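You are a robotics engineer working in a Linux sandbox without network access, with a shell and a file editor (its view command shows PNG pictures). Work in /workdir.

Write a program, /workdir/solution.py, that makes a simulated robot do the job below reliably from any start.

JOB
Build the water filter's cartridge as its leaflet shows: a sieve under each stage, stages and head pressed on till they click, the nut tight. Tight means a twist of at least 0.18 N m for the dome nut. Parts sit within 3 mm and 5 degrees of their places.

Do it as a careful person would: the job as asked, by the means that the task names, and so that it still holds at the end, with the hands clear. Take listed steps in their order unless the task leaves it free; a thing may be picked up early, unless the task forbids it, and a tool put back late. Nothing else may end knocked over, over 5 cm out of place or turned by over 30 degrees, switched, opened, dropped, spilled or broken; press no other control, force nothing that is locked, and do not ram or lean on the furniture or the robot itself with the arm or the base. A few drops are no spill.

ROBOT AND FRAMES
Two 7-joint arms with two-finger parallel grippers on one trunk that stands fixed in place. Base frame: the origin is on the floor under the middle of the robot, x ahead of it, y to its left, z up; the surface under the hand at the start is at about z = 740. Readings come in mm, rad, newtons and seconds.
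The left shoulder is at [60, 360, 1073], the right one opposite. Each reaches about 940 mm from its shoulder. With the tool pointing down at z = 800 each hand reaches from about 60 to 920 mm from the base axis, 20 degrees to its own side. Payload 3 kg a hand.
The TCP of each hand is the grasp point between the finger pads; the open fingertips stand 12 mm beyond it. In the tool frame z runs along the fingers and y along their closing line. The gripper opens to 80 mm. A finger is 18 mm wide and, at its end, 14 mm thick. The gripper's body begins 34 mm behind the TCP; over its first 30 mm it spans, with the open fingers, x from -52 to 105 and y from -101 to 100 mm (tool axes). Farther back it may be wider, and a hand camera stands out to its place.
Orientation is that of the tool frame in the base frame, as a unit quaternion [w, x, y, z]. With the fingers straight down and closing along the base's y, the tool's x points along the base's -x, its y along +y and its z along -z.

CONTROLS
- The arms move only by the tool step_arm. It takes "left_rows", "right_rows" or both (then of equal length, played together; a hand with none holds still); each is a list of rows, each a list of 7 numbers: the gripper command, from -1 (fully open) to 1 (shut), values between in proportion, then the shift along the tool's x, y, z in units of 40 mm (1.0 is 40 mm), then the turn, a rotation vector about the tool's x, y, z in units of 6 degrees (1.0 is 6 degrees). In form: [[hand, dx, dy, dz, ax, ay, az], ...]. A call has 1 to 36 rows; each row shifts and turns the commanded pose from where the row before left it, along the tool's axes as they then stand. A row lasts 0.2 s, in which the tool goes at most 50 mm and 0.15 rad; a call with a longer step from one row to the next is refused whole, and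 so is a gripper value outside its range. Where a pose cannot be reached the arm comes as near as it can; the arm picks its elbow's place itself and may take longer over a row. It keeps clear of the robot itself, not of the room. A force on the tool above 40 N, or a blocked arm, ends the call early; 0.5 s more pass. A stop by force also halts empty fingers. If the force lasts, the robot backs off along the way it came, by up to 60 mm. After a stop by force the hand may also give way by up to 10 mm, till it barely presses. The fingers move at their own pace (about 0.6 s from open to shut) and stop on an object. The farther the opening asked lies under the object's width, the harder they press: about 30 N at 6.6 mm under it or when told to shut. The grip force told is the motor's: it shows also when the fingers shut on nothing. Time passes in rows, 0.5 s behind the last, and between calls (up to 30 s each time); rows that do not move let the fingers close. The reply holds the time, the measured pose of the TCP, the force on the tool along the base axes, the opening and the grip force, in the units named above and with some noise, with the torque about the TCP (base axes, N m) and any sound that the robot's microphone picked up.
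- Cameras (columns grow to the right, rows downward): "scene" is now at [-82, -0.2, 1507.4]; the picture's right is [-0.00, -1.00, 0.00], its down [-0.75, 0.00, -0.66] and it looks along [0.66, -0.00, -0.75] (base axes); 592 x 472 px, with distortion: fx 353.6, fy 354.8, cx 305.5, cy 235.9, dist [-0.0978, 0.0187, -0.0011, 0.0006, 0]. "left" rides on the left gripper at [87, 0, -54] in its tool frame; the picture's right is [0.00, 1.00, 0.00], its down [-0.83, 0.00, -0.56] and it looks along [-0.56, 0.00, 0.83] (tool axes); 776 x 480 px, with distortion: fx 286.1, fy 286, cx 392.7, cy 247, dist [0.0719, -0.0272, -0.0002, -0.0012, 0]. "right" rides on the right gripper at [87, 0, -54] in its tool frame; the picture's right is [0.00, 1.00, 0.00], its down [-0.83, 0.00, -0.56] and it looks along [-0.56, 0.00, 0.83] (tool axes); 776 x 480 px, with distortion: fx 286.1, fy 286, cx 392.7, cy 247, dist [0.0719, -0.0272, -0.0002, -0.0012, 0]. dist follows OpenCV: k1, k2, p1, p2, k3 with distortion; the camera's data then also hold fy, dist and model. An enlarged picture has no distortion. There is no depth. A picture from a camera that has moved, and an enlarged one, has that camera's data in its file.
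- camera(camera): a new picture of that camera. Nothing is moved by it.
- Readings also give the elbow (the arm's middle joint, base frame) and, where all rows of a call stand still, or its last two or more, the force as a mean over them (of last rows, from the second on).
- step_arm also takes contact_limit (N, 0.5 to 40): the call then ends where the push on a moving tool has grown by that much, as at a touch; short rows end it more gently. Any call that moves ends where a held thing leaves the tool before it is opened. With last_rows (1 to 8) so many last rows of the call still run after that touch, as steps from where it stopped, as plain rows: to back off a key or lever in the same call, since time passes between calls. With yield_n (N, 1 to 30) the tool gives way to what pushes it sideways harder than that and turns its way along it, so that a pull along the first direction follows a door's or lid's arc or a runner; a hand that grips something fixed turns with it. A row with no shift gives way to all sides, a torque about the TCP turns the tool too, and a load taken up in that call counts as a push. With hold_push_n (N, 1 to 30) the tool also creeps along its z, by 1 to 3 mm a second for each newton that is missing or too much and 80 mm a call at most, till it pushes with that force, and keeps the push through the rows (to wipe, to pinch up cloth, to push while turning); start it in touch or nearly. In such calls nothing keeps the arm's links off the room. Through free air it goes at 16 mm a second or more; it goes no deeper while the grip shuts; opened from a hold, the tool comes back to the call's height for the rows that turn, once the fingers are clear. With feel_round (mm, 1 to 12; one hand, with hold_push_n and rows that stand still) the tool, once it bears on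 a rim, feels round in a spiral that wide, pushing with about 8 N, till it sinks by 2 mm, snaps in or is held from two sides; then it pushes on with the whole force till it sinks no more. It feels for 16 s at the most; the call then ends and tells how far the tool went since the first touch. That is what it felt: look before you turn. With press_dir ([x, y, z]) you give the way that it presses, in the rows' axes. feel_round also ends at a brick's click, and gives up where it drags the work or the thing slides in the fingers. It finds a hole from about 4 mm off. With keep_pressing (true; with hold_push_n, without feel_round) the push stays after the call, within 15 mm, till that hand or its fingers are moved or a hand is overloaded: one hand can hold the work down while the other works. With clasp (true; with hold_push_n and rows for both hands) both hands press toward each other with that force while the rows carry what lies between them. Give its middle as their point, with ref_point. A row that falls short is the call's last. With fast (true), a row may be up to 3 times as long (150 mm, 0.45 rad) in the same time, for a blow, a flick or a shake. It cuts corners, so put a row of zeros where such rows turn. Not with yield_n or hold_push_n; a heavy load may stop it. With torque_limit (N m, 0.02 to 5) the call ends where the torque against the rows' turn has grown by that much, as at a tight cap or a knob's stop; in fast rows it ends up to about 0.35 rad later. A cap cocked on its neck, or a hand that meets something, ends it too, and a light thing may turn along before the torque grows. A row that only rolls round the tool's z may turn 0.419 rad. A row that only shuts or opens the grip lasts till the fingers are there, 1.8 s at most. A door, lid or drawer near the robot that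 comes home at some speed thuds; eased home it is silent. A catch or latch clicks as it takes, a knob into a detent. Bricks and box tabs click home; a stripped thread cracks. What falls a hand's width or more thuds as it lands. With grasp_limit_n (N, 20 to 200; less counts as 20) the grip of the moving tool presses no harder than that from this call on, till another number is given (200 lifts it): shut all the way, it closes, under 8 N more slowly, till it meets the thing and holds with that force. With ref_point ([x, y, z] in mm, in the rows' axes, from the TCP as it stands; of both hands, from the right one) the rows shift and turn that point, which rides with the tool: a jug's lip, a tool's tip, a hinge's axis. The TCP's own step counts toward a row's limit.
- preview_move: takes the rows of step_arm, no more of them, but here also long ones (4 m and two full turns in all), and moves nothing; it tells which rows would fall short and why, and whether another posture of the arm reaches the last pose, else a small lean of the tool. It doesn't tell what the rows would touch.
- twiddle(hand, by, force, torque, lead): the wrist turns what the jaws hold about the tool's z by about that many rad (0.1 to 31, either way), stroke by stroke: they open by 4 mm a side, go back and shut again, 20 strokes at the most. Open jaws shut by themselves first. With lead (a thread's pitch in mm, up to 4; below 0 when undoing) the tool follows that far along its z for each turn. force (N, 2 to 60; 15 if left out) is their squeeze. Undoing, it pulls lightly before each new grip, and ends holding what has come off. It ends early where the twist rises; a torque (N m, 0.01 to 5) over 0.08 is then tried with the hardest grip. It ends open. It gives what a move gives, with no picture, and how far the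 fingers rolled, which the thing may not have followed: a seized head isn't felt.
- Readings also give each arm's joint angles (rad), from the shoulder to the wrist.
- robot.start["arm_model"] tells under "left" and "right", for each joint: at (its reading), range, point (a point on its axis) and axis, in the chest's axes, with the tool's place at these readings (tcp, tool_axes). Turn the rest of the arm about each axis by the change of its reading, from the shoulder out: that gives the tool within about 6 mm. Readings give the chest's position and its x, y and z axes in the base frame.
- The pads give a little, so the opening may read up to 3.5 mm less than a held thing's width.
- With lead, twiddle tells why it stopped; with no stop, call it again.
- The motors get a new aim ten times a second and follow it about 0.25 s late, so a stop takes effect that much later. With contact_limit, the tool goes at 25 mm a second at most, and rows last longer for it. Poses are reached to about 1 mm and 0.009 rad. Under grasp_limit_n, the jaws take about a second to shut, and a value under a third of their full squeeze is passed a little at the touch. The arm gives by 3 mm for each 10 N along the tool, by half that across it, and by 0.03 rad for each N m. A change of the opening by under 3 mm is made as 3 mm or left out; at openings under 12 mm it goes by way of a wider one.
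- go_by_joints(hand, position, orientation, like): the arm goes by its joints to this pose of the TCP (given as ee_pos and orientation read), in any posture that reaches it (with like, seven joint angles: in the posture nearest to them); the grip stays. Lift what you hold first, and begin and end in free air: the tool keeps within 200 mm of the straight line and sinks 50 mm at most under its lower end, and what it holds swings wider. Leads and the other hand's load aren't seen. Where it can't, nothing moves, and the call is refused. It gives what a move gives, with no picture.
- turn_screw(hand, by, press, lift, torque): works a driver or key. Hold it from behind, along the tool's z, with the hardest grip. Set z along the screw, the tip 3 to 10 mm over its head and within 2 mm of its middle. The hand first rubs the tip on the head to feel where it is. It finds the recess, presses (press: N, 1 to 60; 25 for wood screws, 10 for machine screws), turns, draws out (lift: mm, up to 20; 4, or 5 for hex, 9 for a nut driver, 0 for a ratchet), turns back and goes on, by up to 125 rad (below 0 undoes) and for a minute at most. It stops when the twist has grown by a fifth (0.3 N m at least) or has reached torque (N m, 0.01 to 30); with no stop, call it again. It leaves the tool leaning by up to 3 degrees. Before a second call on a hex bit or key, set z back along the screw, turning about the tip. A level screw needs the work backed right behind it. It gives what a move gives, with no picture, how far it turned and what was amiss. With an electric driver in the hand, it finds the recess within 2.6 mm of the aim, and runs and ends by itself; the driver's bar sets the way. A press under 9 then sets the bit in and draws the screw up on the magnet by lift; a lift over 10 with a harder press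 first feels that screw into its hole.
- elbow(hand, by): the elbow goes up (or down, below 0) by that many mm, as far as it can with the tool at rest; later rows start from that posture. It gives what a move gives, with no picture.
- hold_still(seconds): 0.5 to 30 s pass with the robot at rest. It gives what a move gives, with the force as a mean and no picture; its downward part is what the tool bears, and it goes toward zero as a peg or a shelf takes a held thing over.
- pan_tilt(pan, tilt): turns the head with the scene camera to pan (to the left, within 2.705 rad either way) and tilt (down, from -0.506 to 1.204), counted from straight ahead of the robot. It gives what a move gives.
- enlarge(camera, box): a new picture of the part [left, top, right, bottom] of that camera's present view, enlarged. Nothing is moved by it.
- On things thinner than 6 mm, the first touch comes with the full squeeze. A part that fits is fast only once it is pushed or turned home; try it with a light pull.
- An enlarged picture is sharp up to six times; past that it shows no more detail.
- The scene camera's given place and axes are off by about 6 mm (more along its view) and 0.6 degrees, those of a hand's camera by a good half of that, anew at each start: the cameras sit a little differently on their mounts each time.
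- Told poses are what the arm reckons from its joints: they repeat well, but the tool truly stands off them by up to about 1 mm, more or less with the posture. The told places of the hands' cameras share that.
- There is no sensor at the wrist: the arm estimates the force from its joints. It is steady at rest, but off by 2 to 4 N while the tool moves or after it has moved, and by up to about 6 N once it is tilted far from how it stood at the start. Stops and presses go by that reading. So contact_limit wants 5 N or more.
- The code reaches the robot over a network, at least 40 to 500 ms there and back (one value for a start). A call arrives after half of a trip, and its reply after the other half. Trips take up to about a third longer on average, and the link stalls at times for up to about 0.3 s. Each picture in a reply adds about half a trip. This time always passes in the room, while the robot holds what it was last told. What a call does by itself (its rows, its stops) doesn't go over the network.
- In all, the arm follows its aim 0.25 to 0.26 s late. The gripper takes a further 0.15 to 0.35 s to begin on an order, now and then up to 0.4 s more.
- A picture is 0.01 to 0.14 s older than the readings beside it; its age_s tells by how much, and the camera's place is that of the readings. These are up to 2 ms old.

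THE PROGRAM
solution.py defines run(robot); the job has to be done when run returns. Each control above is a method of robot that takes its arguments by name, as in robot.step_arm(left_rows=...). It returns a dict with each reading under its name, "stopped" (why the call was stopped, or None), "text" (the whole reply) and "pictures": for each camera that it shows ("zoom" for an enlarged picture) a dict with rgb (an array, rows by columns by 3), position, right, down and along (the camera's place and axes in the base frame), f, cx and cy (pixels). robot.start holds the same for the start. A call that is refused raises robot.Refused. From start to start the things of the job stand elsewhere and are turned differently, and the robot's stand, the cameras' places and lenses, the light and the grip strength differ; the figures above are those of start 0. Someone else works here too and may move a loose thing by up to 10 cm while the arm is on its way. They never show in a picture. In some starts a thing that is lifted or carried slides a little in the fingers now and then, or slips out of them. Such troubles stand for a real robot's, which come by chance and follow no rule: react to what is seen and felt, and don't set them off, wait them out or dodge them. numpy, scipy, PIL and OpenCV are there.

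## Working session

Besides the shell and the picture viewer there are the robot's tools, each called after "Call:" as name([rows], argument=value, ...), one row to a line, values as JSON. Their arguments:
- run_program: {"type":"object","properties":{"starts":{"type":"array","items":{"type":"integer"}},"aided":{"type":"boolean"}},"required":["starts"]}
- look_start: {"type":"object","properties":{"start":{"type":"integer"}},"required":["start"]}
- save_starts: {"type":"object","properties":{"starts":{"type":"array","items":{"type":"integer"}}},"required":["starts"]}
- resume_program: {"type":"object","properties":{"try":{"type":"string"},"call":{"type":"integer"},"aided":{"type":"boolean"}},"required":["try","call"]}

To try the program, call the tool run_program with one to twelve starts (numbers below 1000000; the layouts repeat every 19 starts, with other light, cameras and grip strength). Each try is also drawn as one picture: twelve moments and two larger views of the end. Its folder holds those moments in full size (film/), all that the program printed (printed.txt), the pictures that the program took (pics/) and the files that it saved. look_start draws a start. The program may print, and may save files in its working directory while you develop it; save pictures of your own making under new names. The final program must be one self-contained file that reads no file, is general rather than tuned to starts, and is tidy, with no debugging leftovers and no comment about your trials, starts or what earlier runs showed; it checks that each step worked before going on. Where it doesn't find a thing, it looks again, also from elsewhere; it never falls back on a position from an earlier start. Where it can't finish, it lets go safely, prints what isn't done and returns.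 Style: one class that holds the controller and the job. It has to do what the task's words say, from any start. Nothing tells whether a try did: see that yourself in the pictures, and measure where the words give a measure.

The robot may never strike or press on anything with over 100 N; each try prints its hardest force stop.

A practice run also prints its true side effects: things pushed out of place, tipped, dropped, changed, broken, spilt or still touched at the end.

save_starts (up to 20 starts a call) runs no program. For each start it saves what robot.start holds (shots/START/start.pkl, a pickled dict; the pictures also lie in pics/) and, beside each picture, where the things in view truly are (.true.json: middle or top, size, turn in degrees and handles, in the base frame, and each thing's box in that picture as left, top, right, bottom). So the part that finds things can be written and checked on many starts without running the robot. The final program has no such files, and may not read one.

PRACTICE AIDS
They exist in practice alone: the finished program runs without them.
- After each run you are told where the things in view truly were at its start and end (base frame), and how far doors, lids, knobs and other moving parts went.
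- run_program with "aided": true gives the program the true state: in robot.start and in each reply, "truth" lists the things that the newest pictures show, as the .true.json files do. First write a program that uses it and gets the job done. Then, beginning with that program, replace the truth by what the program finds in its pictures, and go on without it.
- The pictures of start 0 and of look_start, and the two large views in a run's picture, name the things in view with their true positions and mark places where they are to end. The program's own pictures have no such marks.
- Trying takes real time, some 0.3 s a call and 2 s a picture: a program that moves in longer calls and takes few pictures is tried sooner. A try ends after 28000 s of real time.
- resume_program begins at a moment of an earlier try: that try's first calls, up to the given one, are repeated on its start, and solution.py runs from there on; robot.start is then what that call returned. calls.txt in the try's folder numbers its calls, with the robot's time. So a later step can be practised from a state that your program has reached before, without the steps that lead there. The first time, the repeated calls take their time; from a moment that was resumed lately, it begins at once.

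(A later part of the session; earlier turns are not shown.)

```bash
cd /workdir && cat src/f_job.py
```

```text
# ---------------------------------------------------------------- the job

class CartridgeBuilder:
    """Drives the robot through the job. A step that goes wrong raises RuntimeError and is tried anew."""

    def __init__(self, robot):
        self.robot, self.now = robot, robot.start
        self.arms = {hand: arm_from(robot.start, hand) for hand in HANDS}
        self.aim = {hand: self.tool(hand) for hand in HANDS}
        self.opening = dict.fromkeys(HANDS, 80)
        self.held = dict.fromkeys(HANDS)
        self.mount = {hand: np.eye(4) for hand in HANDS}
        self.cameras = {}
        self.rest = {}
        for hand, arm in self.arms.items():
            camera = as_view(robot.start["pictures"][hand], np.eye(4))
            self.cameras[hand] = Record(at=np.linalg.inv(self.tool(hand)) @ camera.told, f=camera.f,
                                        cx=camera.cx, cy=camera.cy, size=np.array(camera.rgb.shape[1::-1]))
            home, easy = pose([400, arm.side * 450, 1100], DOWN), np.array([0, 0, 0, 2, 0, 1.1, 0])
            track = follow(arm, easy, path([forward(arm, easy)[0], home], 40, .2))
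            self.rest[hand] = Record(tool=home, joints=track[-1])
        self.table = self.board = None
        self.leaflets, self.stands, self.tower, self.loose = [], [], [], []
        self.tower_lost = True
        self.tried = []
        self.clicks = 0
        self.steady = True

    # ------------------------------------------------------------ controls

    def call(self, control, **arguments):
        reply = getattr(self.robot, control)(**arguments)
        if "left_ee_pos" in reply:
            self.now, self.steady = reply, control == "hold_still"
        self.clicks += str(reply.get("heard")).count("snap")
        return reply

    def tool(self, hand):
        w, x, y, z = self.now[hand + "_orientation"]
        return pose(self.now[hand + "_ee_pos"], Rotation.from_quat([x, y, z, w]).as_matrix())

    def joints(self, hand):
        return np.array(self.now[hand + "_joint angles"], float)

    def width(self, hand):
        return self.now[hand + "_grip_width"]

    def off(self, hand, goal):
        """How far the tool is from a pose, in mm; a turn counts as much as it does 300 mm away."""
        step = step_between(self.tool(hand), goal)
        return max(np.linalg.norm(step[:3]), 300 * np.linalg.norm(step[3:]))

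    def move(self, hand, *stops, stride=40, bend=.14, **limits):
        """Takes the tool along straight lines. Tells whether it stopped short."""
        poses = [self.aim[hand]] + path([self.aim[hand], *stops], stride, bend)
        units = np.r_[[40] * 3, [np.radians(6)] * 3]
        fingers_at = 1 - min(self.opening[hand], 80) / 40
        rows = [[fingers_at, *(step_between(a, b) / units).tolist()] for a, b in zip(poses, poses[1:])]
        for first in range(0, len(rows), 36):
            stopped = self.call("step_arm", **{hand + "_rows": rows[first:first + 36]}, **limits)["stopped"]
            self.aim[hand] = poses[min(first + 36, len(rows))]
            if "left the tool" in stopped if stopped else not limits and self.off(hand, self.aim[hand]) > 12:
                self.call("hold_still", seconds=1)  # the fingers or a slow joint may still be on their way
            if stopped and "row's line" in stopped:
                way = unit((poses[-1] - poses[0])[:3, 3])
                self.aim[hand] = pose(way * (way @ (self.tool(hand) - self.aim[hand])[:3, 3])) @ self.aim[hand]
                return True
            if stopped or self.off(hand, self.aim[hand]) > (30 if limits else 20):
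                self.aim[hand] = self.tool(hand)
                return True
        return False

    def holds(self, hand):
        return bool(self.held[hand]) and self.width(hand) > 2

    def glide(self, hand, *stops, **options):
        """A move that has to arrive, with what the hand holds."""
        short = self.move(hand, *stops, **options)
        if short and not self.now["stopped"] and self.off(hand, stops[-1]) < 60:
            short = self.move(hand, stops[-1], **options)
        if self.held[hand] and not self.holds(hand):
            raise RuntimeError(f"the {self.held[hand].kind} left the hand")
        if short and np.linalg.norm((self.tool(hand) - stops[-1])[:3, 3]) > 3:
            raise RuntimeError(f"the {hand} arm was stopped on its way")

    def settle(self, hand, goal, within=.5, **options):
        """Goes to a pose in free air, and takes up what the arm has drifted by on its long ways."""
        for _ in range(5):
            self.glide(hand, goal, **options)
            miss = (self.tool(hand) - goal)[:3, 3]
            if np.linalg.norm(miss * (1, 1, .4)) < within:
                return
            self.aim[hand] = pose(.8 * miss) @ self.aim[hand]

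    def grip(self, hand, opening):
        self.opening[hand] = opening
        self.move(hand, self.aim[hand])

    def let_go(self, hand, opening):
        self.held[hand] = None
        self.grip(hand, opening)

    # ------------------------------------------------------------ the room, and ways through it

    def ground(self):
        table = ((-2000, -2000, -200), (2000, 2000, 0)), pose(TABLE * Z)
        return [table, self.board, *self.stands] if self.board else [table]

    def floor(self, points):
        """The height of the table or the board under points."""
        if not self.board:
            return np.full(len(points), BOARD)
        box, frame = self.board
        return np.where(distance(box, local(frame, points) * (1, 1, 0)) <= 0, BOARD, TABLE)

    def on_tower(self, part):
        return np.linalg.norm((part.frame - self.tower[0].frame)[:2, 3]) < 55

    def support(self, part):
        """The height of what a part lies on, as a function like floor."""
        lowest = place(part.frame, shape(part.kind).hull)[:, 2].min()
        return (lambda points: lowest) if self.on_tower(part) else self.floor

    def things(self, without=()):
        return [(part.kind, part.frame) for part in self.tower + self.loose if all(part is not p for p in without)]

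    def forget(self, part):
        self.loose = [other for other in self.loose if other is not part]

    def hand_solids(self, hand):
        return [(box, self.tool(hand)) for box in fingers(self.width(hand)) + HAND_BODY]

    def arm_solids(self, hand):
        balls = zip(LINK_RADII, map(pose, links(self.arms[hand], self.joints(hand))))
        return self.hand_solids(hand) + list(balls)

    def room(self, hand, poses, opening, track=None, touched=(), load=None, spare=0):
        """At each pose: how much room is left round the hand, its load and, with a track, the arm.
        The hand may come right up to the touched parts; from other things it keeps spare mm more."""
        points, keep = hand_points(round(opening))
        if load:
            hull = place(load.frame, shape(load.kind).hull)
            points, keep = np.vstack([points, hull]), np.r_[keep, np.full(len(hull), 4)]
        points, bare = np.array([place(tool, points) for tool in poses]), 0 * keep
        others = self.things(touched) + self.leaflets
        if track:
            points = np.hstack([points, [links(self.arms[hand], joints) for joints in track]])
            keep, bare = (np.r_[room, np.add(LINK_RADII, 8)] for room in (keep, bare))
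            others += self.arm_solids(OTHER[hand])
        return np.min([clearance(self.ground(), points, keep), clearance(others, points, keep + spare),
                       clearance([(part.kind, part.frame) for part in touched], points, bare)], 0)

    def bearing(self, hand, point):
        return heading_of(point[:3] - self.arms[hand].points[0])

    def neutral(self, hand, point):
        """The tool pointing down at a point, with the wrist in the middle of its range."""
        return pose(point, turn(Z, self.bearing(hand, point) - 30 * self.arms[hand].side) @ DOWN)

    def works(self, hand, stops, opening, joints=None, **how):
        """The joint angles on the way from stop to stop, for an arm that has come to the first from its
        rest or with these angles; None where it cannot go that way."""
        if self.room(hand, stops[:2], opening, **how).min() < 0:
            return None
        if joints is None:
            start = self.rest[hand]
            middle = self.neutral(hand, (start.tool[:3, 3] + stops[0][:3, 3]) / 2)
            track = follow(self.arms[hand], start.joints, path([start.tool, middle, stops[0]], 90, .3))
            if not track:
                return None
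            joints = track[-1]
        poses = stops[:1] + path(stops, 15, .3)
        track = follow(self.arms[hand], joints, poses)
        return track if track and self.room(hand, poses, opening, track, **how).min() >= 0 else None

    def ways(self, hand, goal, joints):
        """Lists of stops that lead to a goal with about these joint angles, the shortest first."""
        start, now, chance = self.tool(hand), self.joints(hand), np.random.default_rng(0)
        top = max(start[2, 3], goal[2, 3])
        ways = [[goal]] + [[raised(end, top + more - end[2, 3]) for end in (start, goal)] + [goal] for more in (0, 70)]
        swing = [forward(self.arms[hand], now + share * (joints - now))[0] for share in (1 / 3, 2 / 3)]
        for size in np.linspace(20, 220, 120):
            first, last = (raised(backed(end, chance.uniform(0, 60)), chance.uniform(0, size)) for end in (start, goal))
            shifts = size * chance.normal((-.2, 0, .4), .4) + size * chance.normal(0, .2, (2, 3))
            ways.append([first, *(pose(shift) @ stop for shift, stop in zip(shifts, swing)), last, goal])
        return ways[:3] + sorted(ways[3:], key=lambda way: len(path([start] + way, 30, .2)))

    def travel(self, hand, choices, opening=None, **how):
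        """Goes by a clear way to the first stop of one of the choices, such that its other stops can
        follow. Gives that choice."""
        arm, start, load = self.arms[hand], self.tool(hand), self.held[hand]
        opening = self.width(hand) if opening is None else opening
        ends = ((stops, track) for stops in choices if (track := self.works(hand, stops, opening, **how)))
        for stops, (joints, *_) in islice(ends, 6):
            for spare, way in product((12, 0), self.ways(hand, stops[0], joints)):
                poses = [start] + path([start] + way, 25, .2)
                track = follow(arm, self.joints(hand), poses)
                if not track or not self.works(hand, stops, opening, track[-1], **how):
                    continue
                room = self.room(hand, poses, opening, track, load=load, spare=spare)
                if room.min() >= min(0, room[0] - .5, room[-1] - .5):
                    self.opening[hand] = self.opening[hand] if load else opening
                    self.glide(hand, *np.repeat(way, 2, axis=0)[:-1], stride=30 if load else 45)
                    return stops
        raise RuntimeError(f"there is no clear way for the {hand} arm")

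    def at_rest(self, hand):
        return np.linalg.norm((self.tool(hand) - self.rest[hand].tool)[:3, 3]) < 15

    def park(self, hand):
        rest = self.rest[hand]
        if not self.at_rest(hand):
            self.travel(hand, [[rest.tool]])
        if abs(self.joints(hand) - rest.joints).max() > .15:
            self.call("go_by_joints", hand=hand, position=rest.tool[:3, 3].tolist(), orientation=[0, 0, 1, 0],
                      like=rest.joints.tolist())
            self.aim[hand] = self.tool(hand)

    # ------------------------------------------------------------ looking

    def look(self, hand, point=None, reach=0, without=()):
        """A picture of all that the hand's camera sees, or of what lies within reach of a point."""
        if not self.steady:  # a picture is a little older than the pose that is told with it
            self.call("hold_still", seconds=.5)
        camera = self.cameras[hand]
        camera.frame = self.tool(hand) @ camera.at @ self.mount[hand]
        middle, half = camera.size / 2, camera.size / 2
        if point is not None:
            rim = pixels(camera, point + surface(int(reach)))
            half = half * np.clip(np.max(np.ptp(rim, axis=0) / camera.size), 1 / 6, 1)
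            middle = np.clip((rim.min(0) + rim.max(0)) / 2, half, camera.size - half)
        box = np.r_[middle - half, middle + half].round().astype(int).tolist()
        picture = self.call("enlarge", camera=hand, box=box)["pictures"]["zoom"]
        view = as_view(picture, self.mount[hand], None if point is None else camera.cast)
        camera.cast = view.cast if point is None else camera.cast
        view.hand, view.blockers = hand, self.hand_solids(hand)[:6]
        cover(view, view.blockers)
        if point is None or point[2] < BOARD + 48:  # the cartridge stands out from all other things
            cover(view, self.leaflets + self.things(without))
        return view

    def overview(self, without):
        """A wide picture from each hand."""
        views = [self.look(hand, without=without) for hand in HANDS]
        for view in views:
            cover(view, self.arm_solids(OTHER[view.hand]) + self.hand_solids(view.hand)[:7])
        return views

    def lookouts(self, without):
        """Overviews of the table from one place after another."""
        middle = self.board[1][1, 3] if self.board else -30
        for x, y, lean in ((600, 240, 20), (690, 170, 20), (480, 330, 15), (640, 400, 5)):
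            for hand, arm in self.arms.items():
                spots = [np.array([x - back, middle + arm.side * (y + back), 1150]) for back in range(0, 150, 20)]
                self.travel(hand, ([pose(spot, turn(Y, lean) @ DOWN)] for spot in spots), 80)
            yield self.overview(without)

    def map_table(self, views):
        self.table = find_table(views)
        self.board = find_board(views, self.table)
        self.leaflets = [find_leaflet(views, self.board, side) for side in (1, -1)]
        for view in views:
            cover(view, self.leaflets)

    def find_tower(self):
        """Finds the cage with what is built on it. Gives each hand's picture of it from afar."""
        for views in self.lookouts(self.tower + self.loose):
            self.map_table(views)
            for _ in range(3):
                _, point, wide = strongest_spot(views, self.table, "purple", 35)
                cage = recognise(self.look(wide.hand, point, 105, self.tower + self.loose), "cage", point, self.floor)
                foot = cage.frame[:3, 3] * (1, 1, 0) + BOARD * Z
                self.tower = self.tower or [Record(kind="cage", frame=pose(foot))]
                self.shift_tower(foot - self.tower[0].frame[:3, 3])
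                if cage.mark > FAIR * .7 and self.fit_tower(wide.hand):
                    return {hand: self.look(hand, foot + 50 * Z, 85, self.tower) for hand in HANDS}
                cover(wide, [(45, pose(point))])
        raise RuntimeError("the cage is not in sight")

    def calibrate(self, hand, far_view):
< truncated lines 283-621 >
...till it meets a force. It has to get
        within so many mm of the place. Gives the place."""
        for shift in SHIFTS:
            seat, over = self.line_up(hand, shift), self.aim[hand]
            self.sink(hand, self.above(hand, seat) - down_to, force)
            if self.holds(hand) and self.above(hand, seat) < within:
                return seat
            self.glide(hand, raised(over, 20), stride=10)
        raise RuntimeError(f"the {self.held[hand].kind} does not go in")

    def is_seated(self, hand, kind):
        """Looks whether a part sits in its place."""
        model, (seat, _) = shape(kind), self.seat(kind)
        view = self.look(hand, place(seat, model.middle), model.reach + 12, self.tower)
        view.blockers += [(part.kind, part.frame) for part in self.tower if part.kind != kind][-1:]
        found = confirm(view, kind, [seat] + [pose(2 * way) @ seat for way in (X, -X, Y, -Y)])
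        frame = levelled(view, found)
        miss = frame[:3, 3] - seat[:3, 3]
        return found.mark > .35 and max(np.hypot(*miss[:2]), abs(miss[2])) < 2.8 and angle(frame[:3, 2], Z) < 4.5

    def nearer_hand(self):
        """Leaves the cartridge to the hand that is nearer to it. Gives that hand."""
        hand = min(HANDS, key=lambda hand: np.linalg.norm(self.tower[0].frame[:3, 3] - self.arms[hand].points[0]))
        self.park(OTHER[hand])
        return hand

    def attitudes_at(self, hand, point, leans, offsets):
        """Poses of the tool at a point: leaned by so much, and turned by so much to the hand's own side."""
        bearing, side = self.bearing(hand, point), self.arms[hand].side
        return (pose(point, turn(Z, bearing + side * offset) @ turn(Y, lean) @ DOWN)
                for lean in leans for offset in offsets)

    def check_top(self, kind):
        """Looks whether a part has come to lie on the cartridge. Tells whether it is fitted."""
        hand, model, (seat, depth) = self.nearer_hand(), shape(kind), self.seat(kind)
        over = place(seat, max(depth + 30, model.height + 40) * Z)
        tools = self.attitudes_at(hand, over, (0, -20), (0, -25, 25, -50, 50))
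        self.travel(hand, ([raised(tool, more)] for tool in tools for more in (0, 30)), 60)
        self.see_tower(hand)
        seat, _ = self.seat(kind)
        if kind in ("sieve", "dome", "seal") and self.is_seated(hand, kind):
            self.tower.append(Record(kind=kind, frame=seat))
            return True
        finds = []
        for guess in (raised(seat, height) for height in np.linspace(0, depth, int(depth / 15) + 2)):
            middle, floor = place(guess, model.middle), self.support(Record(kind=kind, frame=guess))
            view = self.look(hand, middle, model.reach + 25, self.tower)
            finds.append(recognise(view, kind, middle, floor, 20, [guess]))
        best = max(finds, key=lambda find: find.mark)
        doubt = .13 if kind in ("dome", "nut") else 0  # they are as white as what they go onto
        if best.mark > FAIR + doubt and self.on_tower(best):
            self.loose.append(best)
        self.park(hand)
        return False

    def push_down(self, hand):
        """Pushes the seal down the stud, with a finger lying flat on it at each side."""
        seat, depth = self.seat("seal")
        ends = self.attitudes_at(hand, place(seat, 15 * Z), [-86], EASY_FIRST)
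        start, _ = self.travel(hand, ([raised(end, depth + 4), raised(end, 1)] for end in ends), 20, touched=self.tower)
        self.settle(hand, start)
        self.sink(hand, depth + 25, 28, 3)
        self.glide(hand, start, stride=10)

    def hold_head(self, hand):
        """Takes the head's cap from the side, so that it cannot turn with the nut."""
        if self.opening[hand] == 0:
            return
        cap = place(self.fitted("head").frame, 17 * Z)
        holds = self.attitudes_at(hand, cap, (-88, -75), (-30, -45, -15, -60, 0, -75, 15, 30))
        _, hold = self.travel(hand, ([backed(hold, 75), hold] for hold in holds), 80, touched=self.tower)
        self.see_tower(hand)
        hold[:3, 3] = place(self.fitted("head").frame, 17 * Z)
        self.settle(hand, backed(hold, 50), 2)
        self.settle(hand, hold, stride=5, contact_limit=9)
        self.grip(hand, 0)
        if not 52 < self.width(hand) < 61:
            raise RuntimeError("the fingers did not close on the head")

    def twist(self, hand):
        """The torque that the hand puts on the nut, as both arms feel it. Only its changes can be trusted."""
        return (self.now[hand + "_moment"][2] - self.now[OTHER[hand] + "_moment"][2]) / 2

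    def turn_nut(self, hand, degrees, bend, limit=TIGHT + .05):
        """Turns the gripped nut down its thread, or till the torque has grown by a limit. Tells whether it has."""
        axis = self.seat("nut")[0][:3, 3]
        stops = [pose(axis - PITCH * a / 360 * Z, turn(Z, -a)) @ pose(-axis) @ self.aim[hand]
                 for a in np.linspace(0, degrees, int(np.radians(degrees) / bend) + 2)[1:]]
        return self.move(hand, *stops, bend=bend, torque_limit=limit)

    def see_nut(self, hand):
        """Measures how far down the stud the nut is, and how its wings stand."""
        nut, (seat, depth) = self.fitted("nut"), self.seat("nut")
        view = self.look(hand, place(nut.frame, 10 * Z), 34, self.tower)
        foot = np.r_[seat[:2, 3], nut.frame[2, 3]]
        guesses = [pose(foot + z * Z, turn(Z, lag) @ nut.frame[:3, :3])
                   for z in (-.5, -2.5, 1.5) for lag in sorted(range(-72, 97, 12), key=abs)]
        found = confirm(view, "nut", guesses, "xXY")
        if found.mark < .35 or np.linalg.norm((found.frame - seat)[:2, 3]) > 3:
            raise RuntimeError("the nut does not show on the stud")
        nut.frame = pose(np.r_[foot[:2], found.frame[2, 3]], found.frame[:3, :3])
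        return nut.frame[2, 3] - seat[2, 3]

    # ------------------------------------------------------------ the steps

    def get_bearings(self):
        far_views = self.find_tower()
        for hand in HANDS:
            self.park(OTHER[hand])
            self.calibrate(hand, far_views[hand])
        self.park(HANDS[-1])
        self.map_table(next(self.lookouts(self.loose)))
        self.survey(ORDER)
        self.stands = [(SEAL_STAND, pose(part.frame[:3, 3], self.board[1][:3, :3]))
                       for part in self.loose if part.kind == "seal"]

    def lay_out(self):
        """Moves to free places the parts that would be hard to get at once the cartridge has grown."""
        self.take_stock([])
        later = copy(self)
        later.tower = list(self.tower)
        for kind in ORDER:
            if any(part.kind == kind for part in later.loose):
                part = later.next_part(kind)
                if not later.plan(part, EASY) and self.plan(part, ASIDE):
                    self.set_down(self.pick(part, ASIDE).hand)
                    self.clear_hands()
                later.forget(part)
            later.tower.append(Record(kind=kind, frame=later.seat(kind)[0]))

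    def lay_in(self, kind):
        """Lays a sieve into the top socket, or the dome over the stud."""
        hand = self.fetch(kind)
        seat = self.enter(hand, 7, -3, 3)
        self.let_go(hand, 18 if kind == "sieve" else 78)
        self.glide(hand, raised(self.aim[hand], 55), stride=12)
        if not self.is_seated(hand, kind):
            raise RuntimeError(f"the {kind} does not sit in its place")
        self.tower.append(Record(kind=kind, frame=seat))

    def press_on(self, kind):
        """Presses a stage or the head into the top socket till it clicks."""
        hand, clicks = self.fetch(kind), self.clicks
        seat = self.enter(hand, 13, -4, 5)
        for force in (26, 32, 36):
            if self.clicks == clicks:
                self.sink(hand, 30, force, 1.5)
        if self.clicks == clicks:
            raise RuntimeError(f"the {kind} did not click")
        self.tower.append(Record(kind=kind, frame=seat))
        self.let_go(hand, min(self.width(hand) + 24, 80))

    def slip_on(self, kind):
        """Slips the seal over the stud, unless it hangs there already, and pushes it down to the head."""
        hanging = [part for part in self.loose if part.kind == kind and self.on_tower(part)]
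        if hanging:
            self.forget(hanging[0])
        else:
            hand = self.fetch(kind)
            self.enter(hand, 24, 22, 46)
            self.let_go(hand, 60)
            self.glide(hand, raised(self.aim[hand], 55), stride=12)
        self.push_down(self.nearer_hand())
        if not self.check_top(kind):
            raise RuntimeError("the seal does not lie on the head")

    def start_nut(self, kind):
        """Sets the nut on the stud and turns it till the thread holds it against a light pull."""
        hand = self.fetch(kind)
        for shift in SHIFTS:
            self.line_up(hand, shift)
            self.sink(hand, 6.5, 14, 1)
            self.turn_nut(hand, 180, .25)
            before = self.tool(hand)[2, 3]
            level = raised(self.aim[hand], before - self.aim[hand][2, 3])
            self.move(hand, raised(level, 4.5), stride=1.5)
            if self.holds(hand) and self.tool(hand)[2, 3] - before < 2.2:
                self.move(hand, level)
                self.tower.append(Record(kind=kind, frame=self.load_pose(hand), hand=hand))
                return self.let_go(hand, 52)
            self.glide(hand, raised(self.aim[hand], 25), stride=10)
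        raise RuntimeError("the nut does not take the thread")

    def tighten(self):
        """Runs the nut down by half turns, till it has twice felt tight on the dome."""
        hand = self.fitted("nut").hand
        if self.at_rest(hand):
            self.travel(hand, self.fittings(hand, "nut", pose(13.5 * Z, DOWN)), 52, touched=self.tower)
            self.hold_head(OTHER[hand])
            self.see_tower(hand)
        times_tight = 0
        for _ in range(24):
            near = self.see_nut(hand) < 2.2
            times_tight += self.stroke(hand, self.regrip_nut(hand), near) and near
            if times_tight == 2:
                return
        raise RuntimeError("the nut does not get tight")

    def stroke(self, hand, degrees, gently):
        """Turns the nut so far or till it resists, and lets go. Tells whether it withstood the torque for tight."""
        slack, end, stalls = self.twist(hand), heading_of(self.tool(hand)[:3, 0]) - degrees, 0
        self.turn_nut(hand, degrees, .12 if gently else .3)
        for _ in range(36):
            to_go = wrapped(heading_of(self.tool(hand)[:3, 0]) - end - 90) + 90
            if to_go < 5 or stalls == 3 or self.twist(hand) - slack > TIGHT:
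                break
            stalls += self.turn_nut(hand, 5 if gently else to_go, .2, TIGHT + .25)
        self.fitted("nut").frame[:3, :3] = turn(Z, heading_of(self.tool(hand)[:3, 0]))
        twist = self.twist(hand)
        self.grip(hand, 52)
        return stalls == 3 or twist - self.twist(hand) > TIGHT - .1

    def regrip_nut(self, hand):
        """Turns the open hand back and takes the nut by its hub. Gives how far the wrist can then turn it."""
        nut, now = self.fitted("nut").frame, self.aim[hand]
        ahead = (heading_of(nut[:3, 0]) - heading_of(now[:3, 0])) % 180

        def turned(start, end):
            return [pose(nut[:3, 3] + 13.5 * Z, turn(Z, heading_of(now[:3, 0]) + 180 + a) @ DOWN)
                    for a in np.linspace(start, end, 4)]

        for degrees, back in product((180, 150, 120, 90), (ahead + 180, ahead, ahead - 180)):
            poses = path([now, *turned(0, back), *turned(back, back - degrees)], 30, .2)
            if follow(self.arms[hand], self.joints(hand), poses):
                self.glide(hand, *turned(0, back), bend=.3)
                self.settle(hand, self.aim[hand], 1.2)
                self.grip(hand, 0)
                if not 15 < self.width(hand) < 22:
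                    raise RuntimeError("the fingers did not close on the nut")
                return degrees
        raise RuntimeError("the wrist cannot turn the nut")

    # ------------------------------------------------------------ the whole job

    def clear_hands(self):
        """Sets down what the hands still hold, and takes them away from the work."""
        for hand in sorted(HANDS, key=lambda hand: self.tool(hand)[2, 2]):
            if self.opening[hand] == 0 and not self.holds(hand):
                self.let_go(hand, min(self.width(hand) + 22, 80))
            self.draw_back(hand)
        for hand in sorted(HANDS, key=lambda hand: (self.holds(hand), self.tool(hand)[2, 2])):
            if self.holds(hand):
                self.set_down(hand)
            self.park(hand)

    def draw_back(self, hand):
        """Draws the hand away from what is close by, the way that leaves it most room."""
        tool, opening, load = self.tool(hand), self.width(hand), self.held[hand]
        if self.room(hand, [tool], opening, load=load)[0] < 25:
            end = max(backed(tool, 60), raised(tool, 60),
                      key=lambda end: self.room(hand, path([tool, end], 5, 1), opening, load=load).clip(None, 4).sum())
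            self.move(hand, pose((end - tool)[:3, 3]) @ self.aim[hand], stride=12)

    def persist(self, step, *kind):
        """Does a step, and after a setback takes stock and tries again. Tells whether it got done."""
        self.tried, count = [], len(self.tower)
        for attempt in range(8):
            try:
                if attempt or step != self.tighten:
                    self.clear_hands()
                if self.tower_lost and step != self.get_bearings:
                    self.find_tower()
                    self.clear_hands()
                if kind and len(self.tower) > count:
                    return True
                if kind and attempt and kind[0] in self.missing() and self.check_top(*kind):
                    return True
                step(*kind)
                return True
            except (RuntimeError, self.robot.Refused) as setback:
                print(f"Setback: {setback}.")
        return False

    def steps(self):
        """The steps in their order: the name, the method and the part of each."""
        ways = {"sieve": self.lay_in, "dome": self.lay_in, "seal": self.slip_on, "nut": self.start_nut}
        return [("finding the parts", self.get_bearings), ("laying the parts out", self.lay_out),
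                *((f"fitting the {kind}", ways.get(kind, self.press_on), kind) for kind in ORDER),
                ("tightening the nut", self.tighten)]

    def build(self):
        steps = self.steps()
        while steps and self.persist(*steps[0][1:]):
            del steps[0]
        if not self.persist(self.clear_hands):
            steps.append(("clearing the hands",))
        print("Not done: " + ", ".join(step[0] for step in steps) if steps else "The cartridge is built.")


def run(robot):
    CartridgeBuilder(robot).build()
```

```bash
cd /workdir && sed -n 280,625p src/f_job.py
```

```text
        raise RuntimeError("the cage is not in sight")

    def calibrate(self, hand, far_view):
        """Learns how the hand's camera really sits, from pictures of the cage in all parts of its view."""
        top, views = place(self.tower[0].frame, 55 * Z), [far_view]
        bearing = self.bearing(hand, top)
        for heading, seen_at in ((-70, (20, -80, 135)), (0, (0, 0, 105)), (70, (20, 80, 135))):
            rotations = [turn(Z, bearing) @ turn(Y, lean) @ turn(Z, heading) @ DOWN for lean in (0, -15, -30, -45)]
            self.travel(hand, ([pose(top, rotation) @ pose(np.negative(seen_at))] for rotation in rotations), 80)
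            views.append(self.look(hand, top, 78, self.tower))
        error, cage, share = fit_mount(views, pose(top * (1, 1, 0) + BOARD * Z))
        if share < .5:
            raise RuntimeError(f"the {hand} camera's pictures of the cage do not agree")
        self.mount[hand], self.tower[0].frame = error, cage

    def missing(self):
        kinds = ["cage"] + ORDER
        for part in self.tower + self.loose:
            kinds.remove(part.kind)
        return kinds

    def hunt(self, views, colour, size, kinds):
        """Enlarges one patch of a colour after another, till the missing parts of these kinds are found."""
        misses = 0
        while misses < 5 and (wanted := [kind for kind in kinds if kind in self.missing()]):
            amount, point, wide = strongest_spot(views, self.table, colour, size)
            if amount < .04:
                return
            view, finds = self.look(wide.hand, point, max(shape(kind).reach for kind in wanted) + 25), []
            seen = colours_at(view, window(view, point, 40, 2).points)
            for kind in sorted(wanted, key=lambda kind: -seen[STAGES.get(kind, "white")].sum()):
                finds.append(recognise(view, kind, point, self.floor))
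                if finds[-1].mark > SURE:
                    break
            best = max(finds, key=lambda find: find.mark)
            if best.mark > FAIR:
                if best.kind != "seal" and -9.5 < gap_under(best.kind, best.frame, self.floor) < 6:
                    best.frame = grounded(view, best.kind, best.frame, self.floor)
                self.loose.append(best)
                for view in views:
                    cover(view, [(best.kind, best.frame)], 3)
            else:
                misses += 1
                cover(wide, [(int(size + 14), pose(point))])

    def drop_gone(self, views):
        """Forgets the loose parts that are no longer where they were."""
        for part in self.loose:
            seeing = [view for view in views if shows(view, place(part.frame, shape(part.kind).middle))]
            if seeing and max(likeness(view, part.kind, part.frame) for view in seeing) < .35:
                self.forget(part)

    def survey(self, needed):
        """Finds the parts that are missing, from further places till the needed ones are among them."""
        for views in self.lookouts(self.loose):
            self.drop_gone(views)
            for view in views:
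                cover(view, self.things(), 3)
            self.hunt(views, "purple", 15, [*STAGES, "head"])
            self.hunt(views, "blue", 9, ["seal"])
            self.hunt(views, "white", 12, ["sieve", "dome"])
            self.hunt(views, "white", 7, ["nut"])
            if all(needed.count(kind) <= sum(part.kind == kind for part in self.loose) for kind in needed):
                break
        for hand in HANDS:
            self.park(hand)

    def take_stock(self, needed):
        self.drop_gone(self.overview(self.loose))
        if self.missing():
            self.survey(needed)

    def inspect(self, hand, part, slack=14):
        """Measures a loose part from close by till it shows twice in one place, or else forgets it."""
        model = shape(part.kind)
        for slack in (slack, 14, 14, 14, 14):
            middle = place(part.frame, model.middle)
            view = self.look(hand, middle, model.reach + slack, [part] + self.tower)
            found = recognise(view, part.kind, middle, self.support(part), slack, [part.frame])
            if found.mark < FAIR:
                break
            part.frame = levelled(view, found)
            if np.linalg.norm(place(part.frame, model.middle) - middle) < 4:
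                return
        self.forget(part)
        raise RuntimeError(f"the {part.kind} is not where it was")

    def see_load(self, hand):
        """Measures how the part sits in the fingers, where it may have slid or swung."""
        part, tool = self.held[hand], self.tool(hand)
        model, expected = shape(part.kind), tool @ part.frame
        view = self.look(hand, place(expected, model.middle), model.reach + 12)
        axis = unit(part.frame[:3, 2] * (1, 0, 1))
        centred = pose(part.frame[:3, 3] * (1, 0, 1), np.stack([np.cross(Y, axis), Y, axis], 1))
        spins = (0, -12, 12, -24, 24) if part.kind == "nut" else (0,)
        guesses = [tool @ pose([x, 0, z], turn(Y, swung)) @ centred @ pose(rotation=turn(Z, spin))
                   for swung, z, x, spin in product((0, -14, 14, -30, 30, -48, 48), (0, 5, -5, 10), (0, -5, 5), spins)]

        def belief(frame):
            return np.exp(-.5 * (max(abs(local(tool, frame[:3, 3])[1]) - 1.5, 0) / 2) ** 2)

        if part.kind == "seal":  # the rubber is squeezed along the picture's width
            view.frame = view.frame @ np.diag([.89, 1, 1, 1])
        found = confirm(view, part.kind, guesses, "X", belief)
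        if found.mark < .35:
            raise RuntimeError(f"the {part.kind} does not show in the hand")
        frame = np.linalg.inv(tool) @ levelled(view, found, expected[:3, 2])
        slid, sight = (frame - part.frame)[:3, 3], unit((frame - self.cameras[hand].at)[:3, 3])
        if model.reach < 24 and abs(np.cross(slid, sight)[1]) < 2 and abs(slid @ sight) < 5:
            frame = pose(-(slid @ sight) * sight) @ frame  # a small, squeezed part's size tells its distance badly
        part.frame = frame

    def shift_tower(self, shift):
        for part in self.tower:
            part.frame = pose(shift) @ part.frame

    def fit_tower(self, hand):
        """Measures where the cartridge stands, by its topmost parts. Tells whether they showed there."""
        top = [part for part in self.tower if part.kind not in ("sieve", "seal", "nut")][-2:]
        middle = place(top[-1].frame, shape(top[-1].kind).middle + 10 * Z)
        view = self.look(hand, middle, shape(top[-1].kind).reach + 14, self.tower)
        if self.held[hand]:
            view.blockers.append((self.held[hand].kind, self.load_pose(hand)))
        finds = []
        for start in [0 * X] + [3 * turn(Z, heading) @ X for heading in range(0, 360, 60)]:
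            shift, share = fit_stack(view, [(part.kind, pose(start) @ part.frame) for part in top])
            finds.append((share, start + shift))
        share, shift = max(finds, key=lambda find: find[0])
        self.tower_lost = share < FAIR
        if not self.tower_lost:
            self.shift_tower(shift)
        return not self.tower_lost

    def see_tower(self, hand):
        if not self.fit_tower(hand):
            raise RuntimeError("the cartridge is not where it was")

    # ------------------------------------------------------------ choosing a grip

    def fitted(self, kind):
        return next(part for part in self.tower if part.kind == kind)

    def seat(self, kind):
        """The pose in which a part is to end, and how high above it the part begins to go in or on."""
        if kind in ON_STUD:
            return pose(self.fitted("head").frame[:3, 3] + ON_STUD[kind] * Z), shape("head").height - ON_STUD[kind]
        below = [part for part in self.tower if part.kind != "sieve"][-1]
        depth = 14.8 if kind == "sieve" else 10.3
        return pose(below.frame[:3, 3] + (shape(below.kind).height - depth) * Z), depth

    def headings(self, hand, point, in_hand):
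        """The upright attitudes of a held part, those first that leave the wrist most at ease."""
        closing = heading_of(in_hand[1, :3]) - 90
        return [turn(Z, self.bearing(hand, point) + offset - closing) for offset in EASY_FIRST]

    def fittings(self, hand, kind, in_hand):
        """Ways onto the cartridge: the tool's poses high over the place, at the mouth and at the end."""
        seat, depth = self.seat(kind)
        for rotation in self.headings(hand, seat[:3, 3], in_hand):
            turns = (90, 0, -90, -100) if kind == "nut" else (0,)
            tools = [pose(seat[:3, 3], turn(Z, degrees) @ rotation) @ np.linalg.inv(in_hand) for degrees in turns]
            ends = [raised(tool, 20 if kind == "seal" else 1) for tool in tools]
            yield [raised(tools[0], depth + 45), raised(tools[0], depth), *ends]

    def spots(self, part):
        """Free and level places within reach of both hands."""
        x, y = np.mgrid[420:600:30, -210:211:30].reshape(2, -1)
        points = np.stack([x, y + self.tower[0].frame[1, 3] / 2, 0 * x], 1)
        points[:, 2] = self.floor(points)
        rims = points[:, None] + ring(50, 0, 20)[0]
        level = np.ptp(self.floor(rims.reshape(-1, 3)).reshape(len(points), -1), axis=1) == 0
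        inside = [cv2.pointPolygonTest(self.table, tuple(point[:2]), True) for point in points]
        free = np.minimum(clearance(self.things([part]) + self.stands, points[:, None] + 15 * Z), inside).clip(0, 110)
        merit = free + points[:, 2] - .1 * np.linalg.norm(points - part.frame[:3, 3], axis=1)
        return [points[i] for i in np.argsort(-merit) if level[i] and free[i] > 55][:3]

    def set_downs(self, hand, kind, in_hand, opening, spots, tilt):
        """Ways to set a held part down with so much tilt left: the tool's poses over the place, at the
        place, and drawn back."""
        model, (points, keep) = shape(kind), hand_points(round(opening))
        lean = heading_of(in_hand[[2, 0], 2] * (-1, 1))
        for spot in spots:
            for tool in self.attitudes_at(hand, spot, [lean - np.copysign(tilt, lean)], EASY_FIRST[::3]):
                tool = pose(spot - place(tool @ in_hand, model.middle)) @ tool
                part_low = place(tool @ in_hand, model.hull)[:, 2].min() - spot[2]
                lift = max(-part_low, spot[2] + np.max(keep + .5 - place(tool, points)[:, 2]))
                if part_low + lift < 8:
                    tool = raised(tool, lift)
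                    yield [raised(tool, 40), tool, backed(tool, 45)]

    def options(self, part, grips):
        """The ways for either hand to take a part by one of these grips, the handiest first."""
        frame, options = squared(part.kind, part.frame), []
        for grip in grips:
            tool = tool_on(frame, grip, self.floor)
            if tool is None:
                continue
            in_hand = np.linalg.inv(tool) @ frame
            depth = min(bite(part.kind, in_hand), 5) if grip.rough else 5
            for hand in HANDS:
                apart = [step_between(old.tool, tool) for old in self.tried if old.hand == hand]
                if any(np.linalg.norm(step[:3]) < 10 and np.linalg.norm(step[3:]) < .2 for step in apart):
                    continue
                twist = abs(wrapped(heading_of(tool[:3, 1]) - 90 - self.bearing(hand, frame[:3, 3])))
                far = sum(np.linalg.norm(at[:3, 3] - self.arms[hand].points[0]) for at in (frame, self.tower[0].frame))
                cost = angle(tool[:3, 2], -Z) / 2 + abs(grip.lean) + twist / 8 + far / 10 + 40 * abs(tool[2, 1])
                cost += 60 * sum(np.linalg.norm(step[3:]) < .7 for step in apart)
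                options.append(Record(hand=hand, grip=grip, tool=tool, cost=cost - 10 * depth, in_hand=in_hand))
        return sorted(options, key=lambda option: option.cost)

    def plan(self, part, resorts=RESORTS):
        """The hand and the grip for a part, by the first of the resorts that serves; None if none does."""
        spots, touched = self.spots(part), [part] + self.tower * int(self.on_tower(part))
        placeable = {}

        def can_place(option, tilt):
            hand, grip = option.hand, option.grip
            key = hand, *option.in_hand[:3, 2].round(1), round(grip.width), tilt
            if key not in placeable:
                ways = (self.fittings(hand, part.kind, option.in_hand) if tilt is None else
                        self.set_downs(hand, part.kind, option.in_hand, grip.width + 10, spots, tilt))
                near = [part] + self.tower * (tilt is None)
                placeable[key] = any(self.works(hand, way, grip.width + 6, touched=near) for way in ways)
            return placeable[key]

        for grips, play, spare, tilts in resorts:
            options = self.options(part, grips(part.kind, squared(part.kind, part.frame), play))
            reachable = {}
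            for tilt, (i, option) in product(tilts, enumerate(options)):
                if tilt is None and not option.grip.final:
                    continue
                if i not in reachable:
                    reachable[i] = self.works(option.hand, fetching(option.tool), option.grip.opening,
                                              touched=touched, spare=spare)
                if reachable[i] and can_place(option, tilt):
                    option.tilt, option.how = tilt, dict(touched=touched, spare=min(spare, 0))
                    return option
        return None

    # ------------------------------------------------------------ handling

    def pick(self, part, resorts=RESORTS):
        """Takes a loose part and lifts it. Gives the plan that it was taken by."""
        for _ in range(4):
            plan = self.plan(part, resorts)
            if not plan:
                self.forget(part)
                raise RuntimeError(f"no hand can take the {part.kind}")
            self.tried.append(plan)
            hand, grip, planned = plan.hand, plan.grip, squared(part.kind, part.frame)
            self.park(OTHER[hand])
            self.travel(hand, [fetching(plan.tool)], grip.opening, **plan.how)
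            self.inspect(hand, part)
            frame = alike(part.kind, part.frame, planned)
            tool = tool_on(frame, grip, self.floor)
            shift = np.linalg.norm(frame[:3, 3] - planned[:3, 3])
            if shift > 8 or unlike(part.kind, frame, planned) > 10:
                self.tried.pop()
            elif tool is not None and self.works(hand, fetching(tool), grip.opening, self.joints(hand), **plan.how):
                break
        else:
            raise RuntimeError(f"the {part.kind} does not lie still")
        self.settle(hand, backed(tool, 35), 1)
        self.glide(hand, raised(tool, -1 if grip.rough else 0), stride=5, contact_limit=9)
        self.grip(hand, 0)
        if not grip.least < self.width(hand) < grip.width + 3:
            raise RuntimeError(f"the fingers did not close on the {part.kind}")
        self.forget(part)
        self.held[hand] = Record(kind=part.kind, frame=np.linalg.inv(self.tool(hand)) @ frame, width=self.width(hand))
        self.glide(hand, raised(self.aim[hand], 8), raised(self.aim[hand], 50), stride=12)
        self.tried.pop()
        return plan

    def set_down(self, hand):
        """Stands the held part on a free place, as upright as the hand allows."""
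        part = self.held[hand]
        opening = min(part.width + 14, 80)
        spots = self.spots(Record(frame=self.tool(hand)))
        ways = (way for tilt in range(0, 181, 5)
                for way in self.set_downs(hand, part.kind, part.frame, opening - 4, spots, tilt))
        _, place_at, _ = self.travel(hand, ways, opening - 4)
        self.move(hand, place_at, stride=5, contact_limit=7)
        frame = self.load_pose(hand)
        self.let_go(hand, opening)
        self.glide(hand, backed(self.aim[hand], 60), stride=15)
        frame[:3, :3] = swing(frame[:3, 2], Z) @ frame[:3, :3]
        part.frame = raised(frame, -gap_under(part.kind, frame, self.floor))
        self.loose.append(part)
        over = place(part.frame, (shape(part.kind).height + 60) * Z)
        self.travel(hand, ([tool] for tool in self.attitudes_at(hand, over, (0, -20), EASY_FIRST)), 70)
        self.inspect(hand, part, 32)

    def next_part(self, kind):
        """Of the loose parts of a kind that are easy to take, the one nearest to the cartridge."""
        parts = sorted((part for part in self.loose if part.kind == kind),
                       key=lambda part: np.linalg.norm((part.frame - self.tower[0].frame)[:2, 3]))
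        if not parts:
            raise RuntimeError(f"the {kind} is not in sight")
        return next((part for part in parts if self.plan(part, EASY)), parts[0])

    def fetch(self, kind):
        """Gets a part into a hand that can take it onto the cartridge. Gives that hand."""
        for _ in range(6):
            self.take_stock([kind])
            plan = self.pick(self.next_part(kind))
            if plan.tilt is None:
                return plan.hand
            self.set_down(plan.hand)
            self.park(plan.hand)
        raise RuntimeError(f"the {kind} does not stand up")

    def load_pose(self, hand):
        return self.tool(hand) @ self.held[hand].frame

    def sink(self, hand, depth, force, stride=2):
        """Goes straight down by depth mm, or till the push has grown by force."""
        self.move(hand, raised(self.aim[hand], -depth), stride=stride, contact_limit=force)

    def line_up(self, hand, shift):
        """Brings the held part upright and just over the mouth of its place, but for a shift. Gives the place."""
        part = self.held[hand]
        for _ in range(2):
            self.travel(hand, self.fittings(hand, part.kind, part.frame), touched=self.tower)
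            if part.kind == "nut":
                self.hold_head(OTHER[hand])
            self.see_tower(hand)
            self.see_load(hand)
            if angle(self.load_pose(hand)[:3, 2], Z) < 6:
                break
        (seat, depth), now = self.seat(part.kind), self.load_pose(hand)
        upright = pose(seat[:3, 3] + shift + (depth + 2.5) * Z, swing(now[:3, 2], Z) @ now[:3, :3])
        goal = upright @ np.linalg.inv(part.frame)
        self.settle(hand, raised(goal, 12), 1.5, stride=15)
        self.settle(hand, goal, stride=3, contact_limit=7)
        return seat

    def above(self, hand, seat):
        """How high the held part still is above its place."""
        return self.load_pose(hand)[2, 3] - seat[2, 3]

    def enter(self, hand, force, down_to, within):
        """Lowers the held part toward a height over its place, till it meets a force. It has to get
        within so many mm of the place. Gives the place."""
        for shift in SHIFTS:
            seat, over = self.line_up(hand, shift), self.aim[hand]
            self.sink(hand, self.above(hand, seat) - down_to, force)
```

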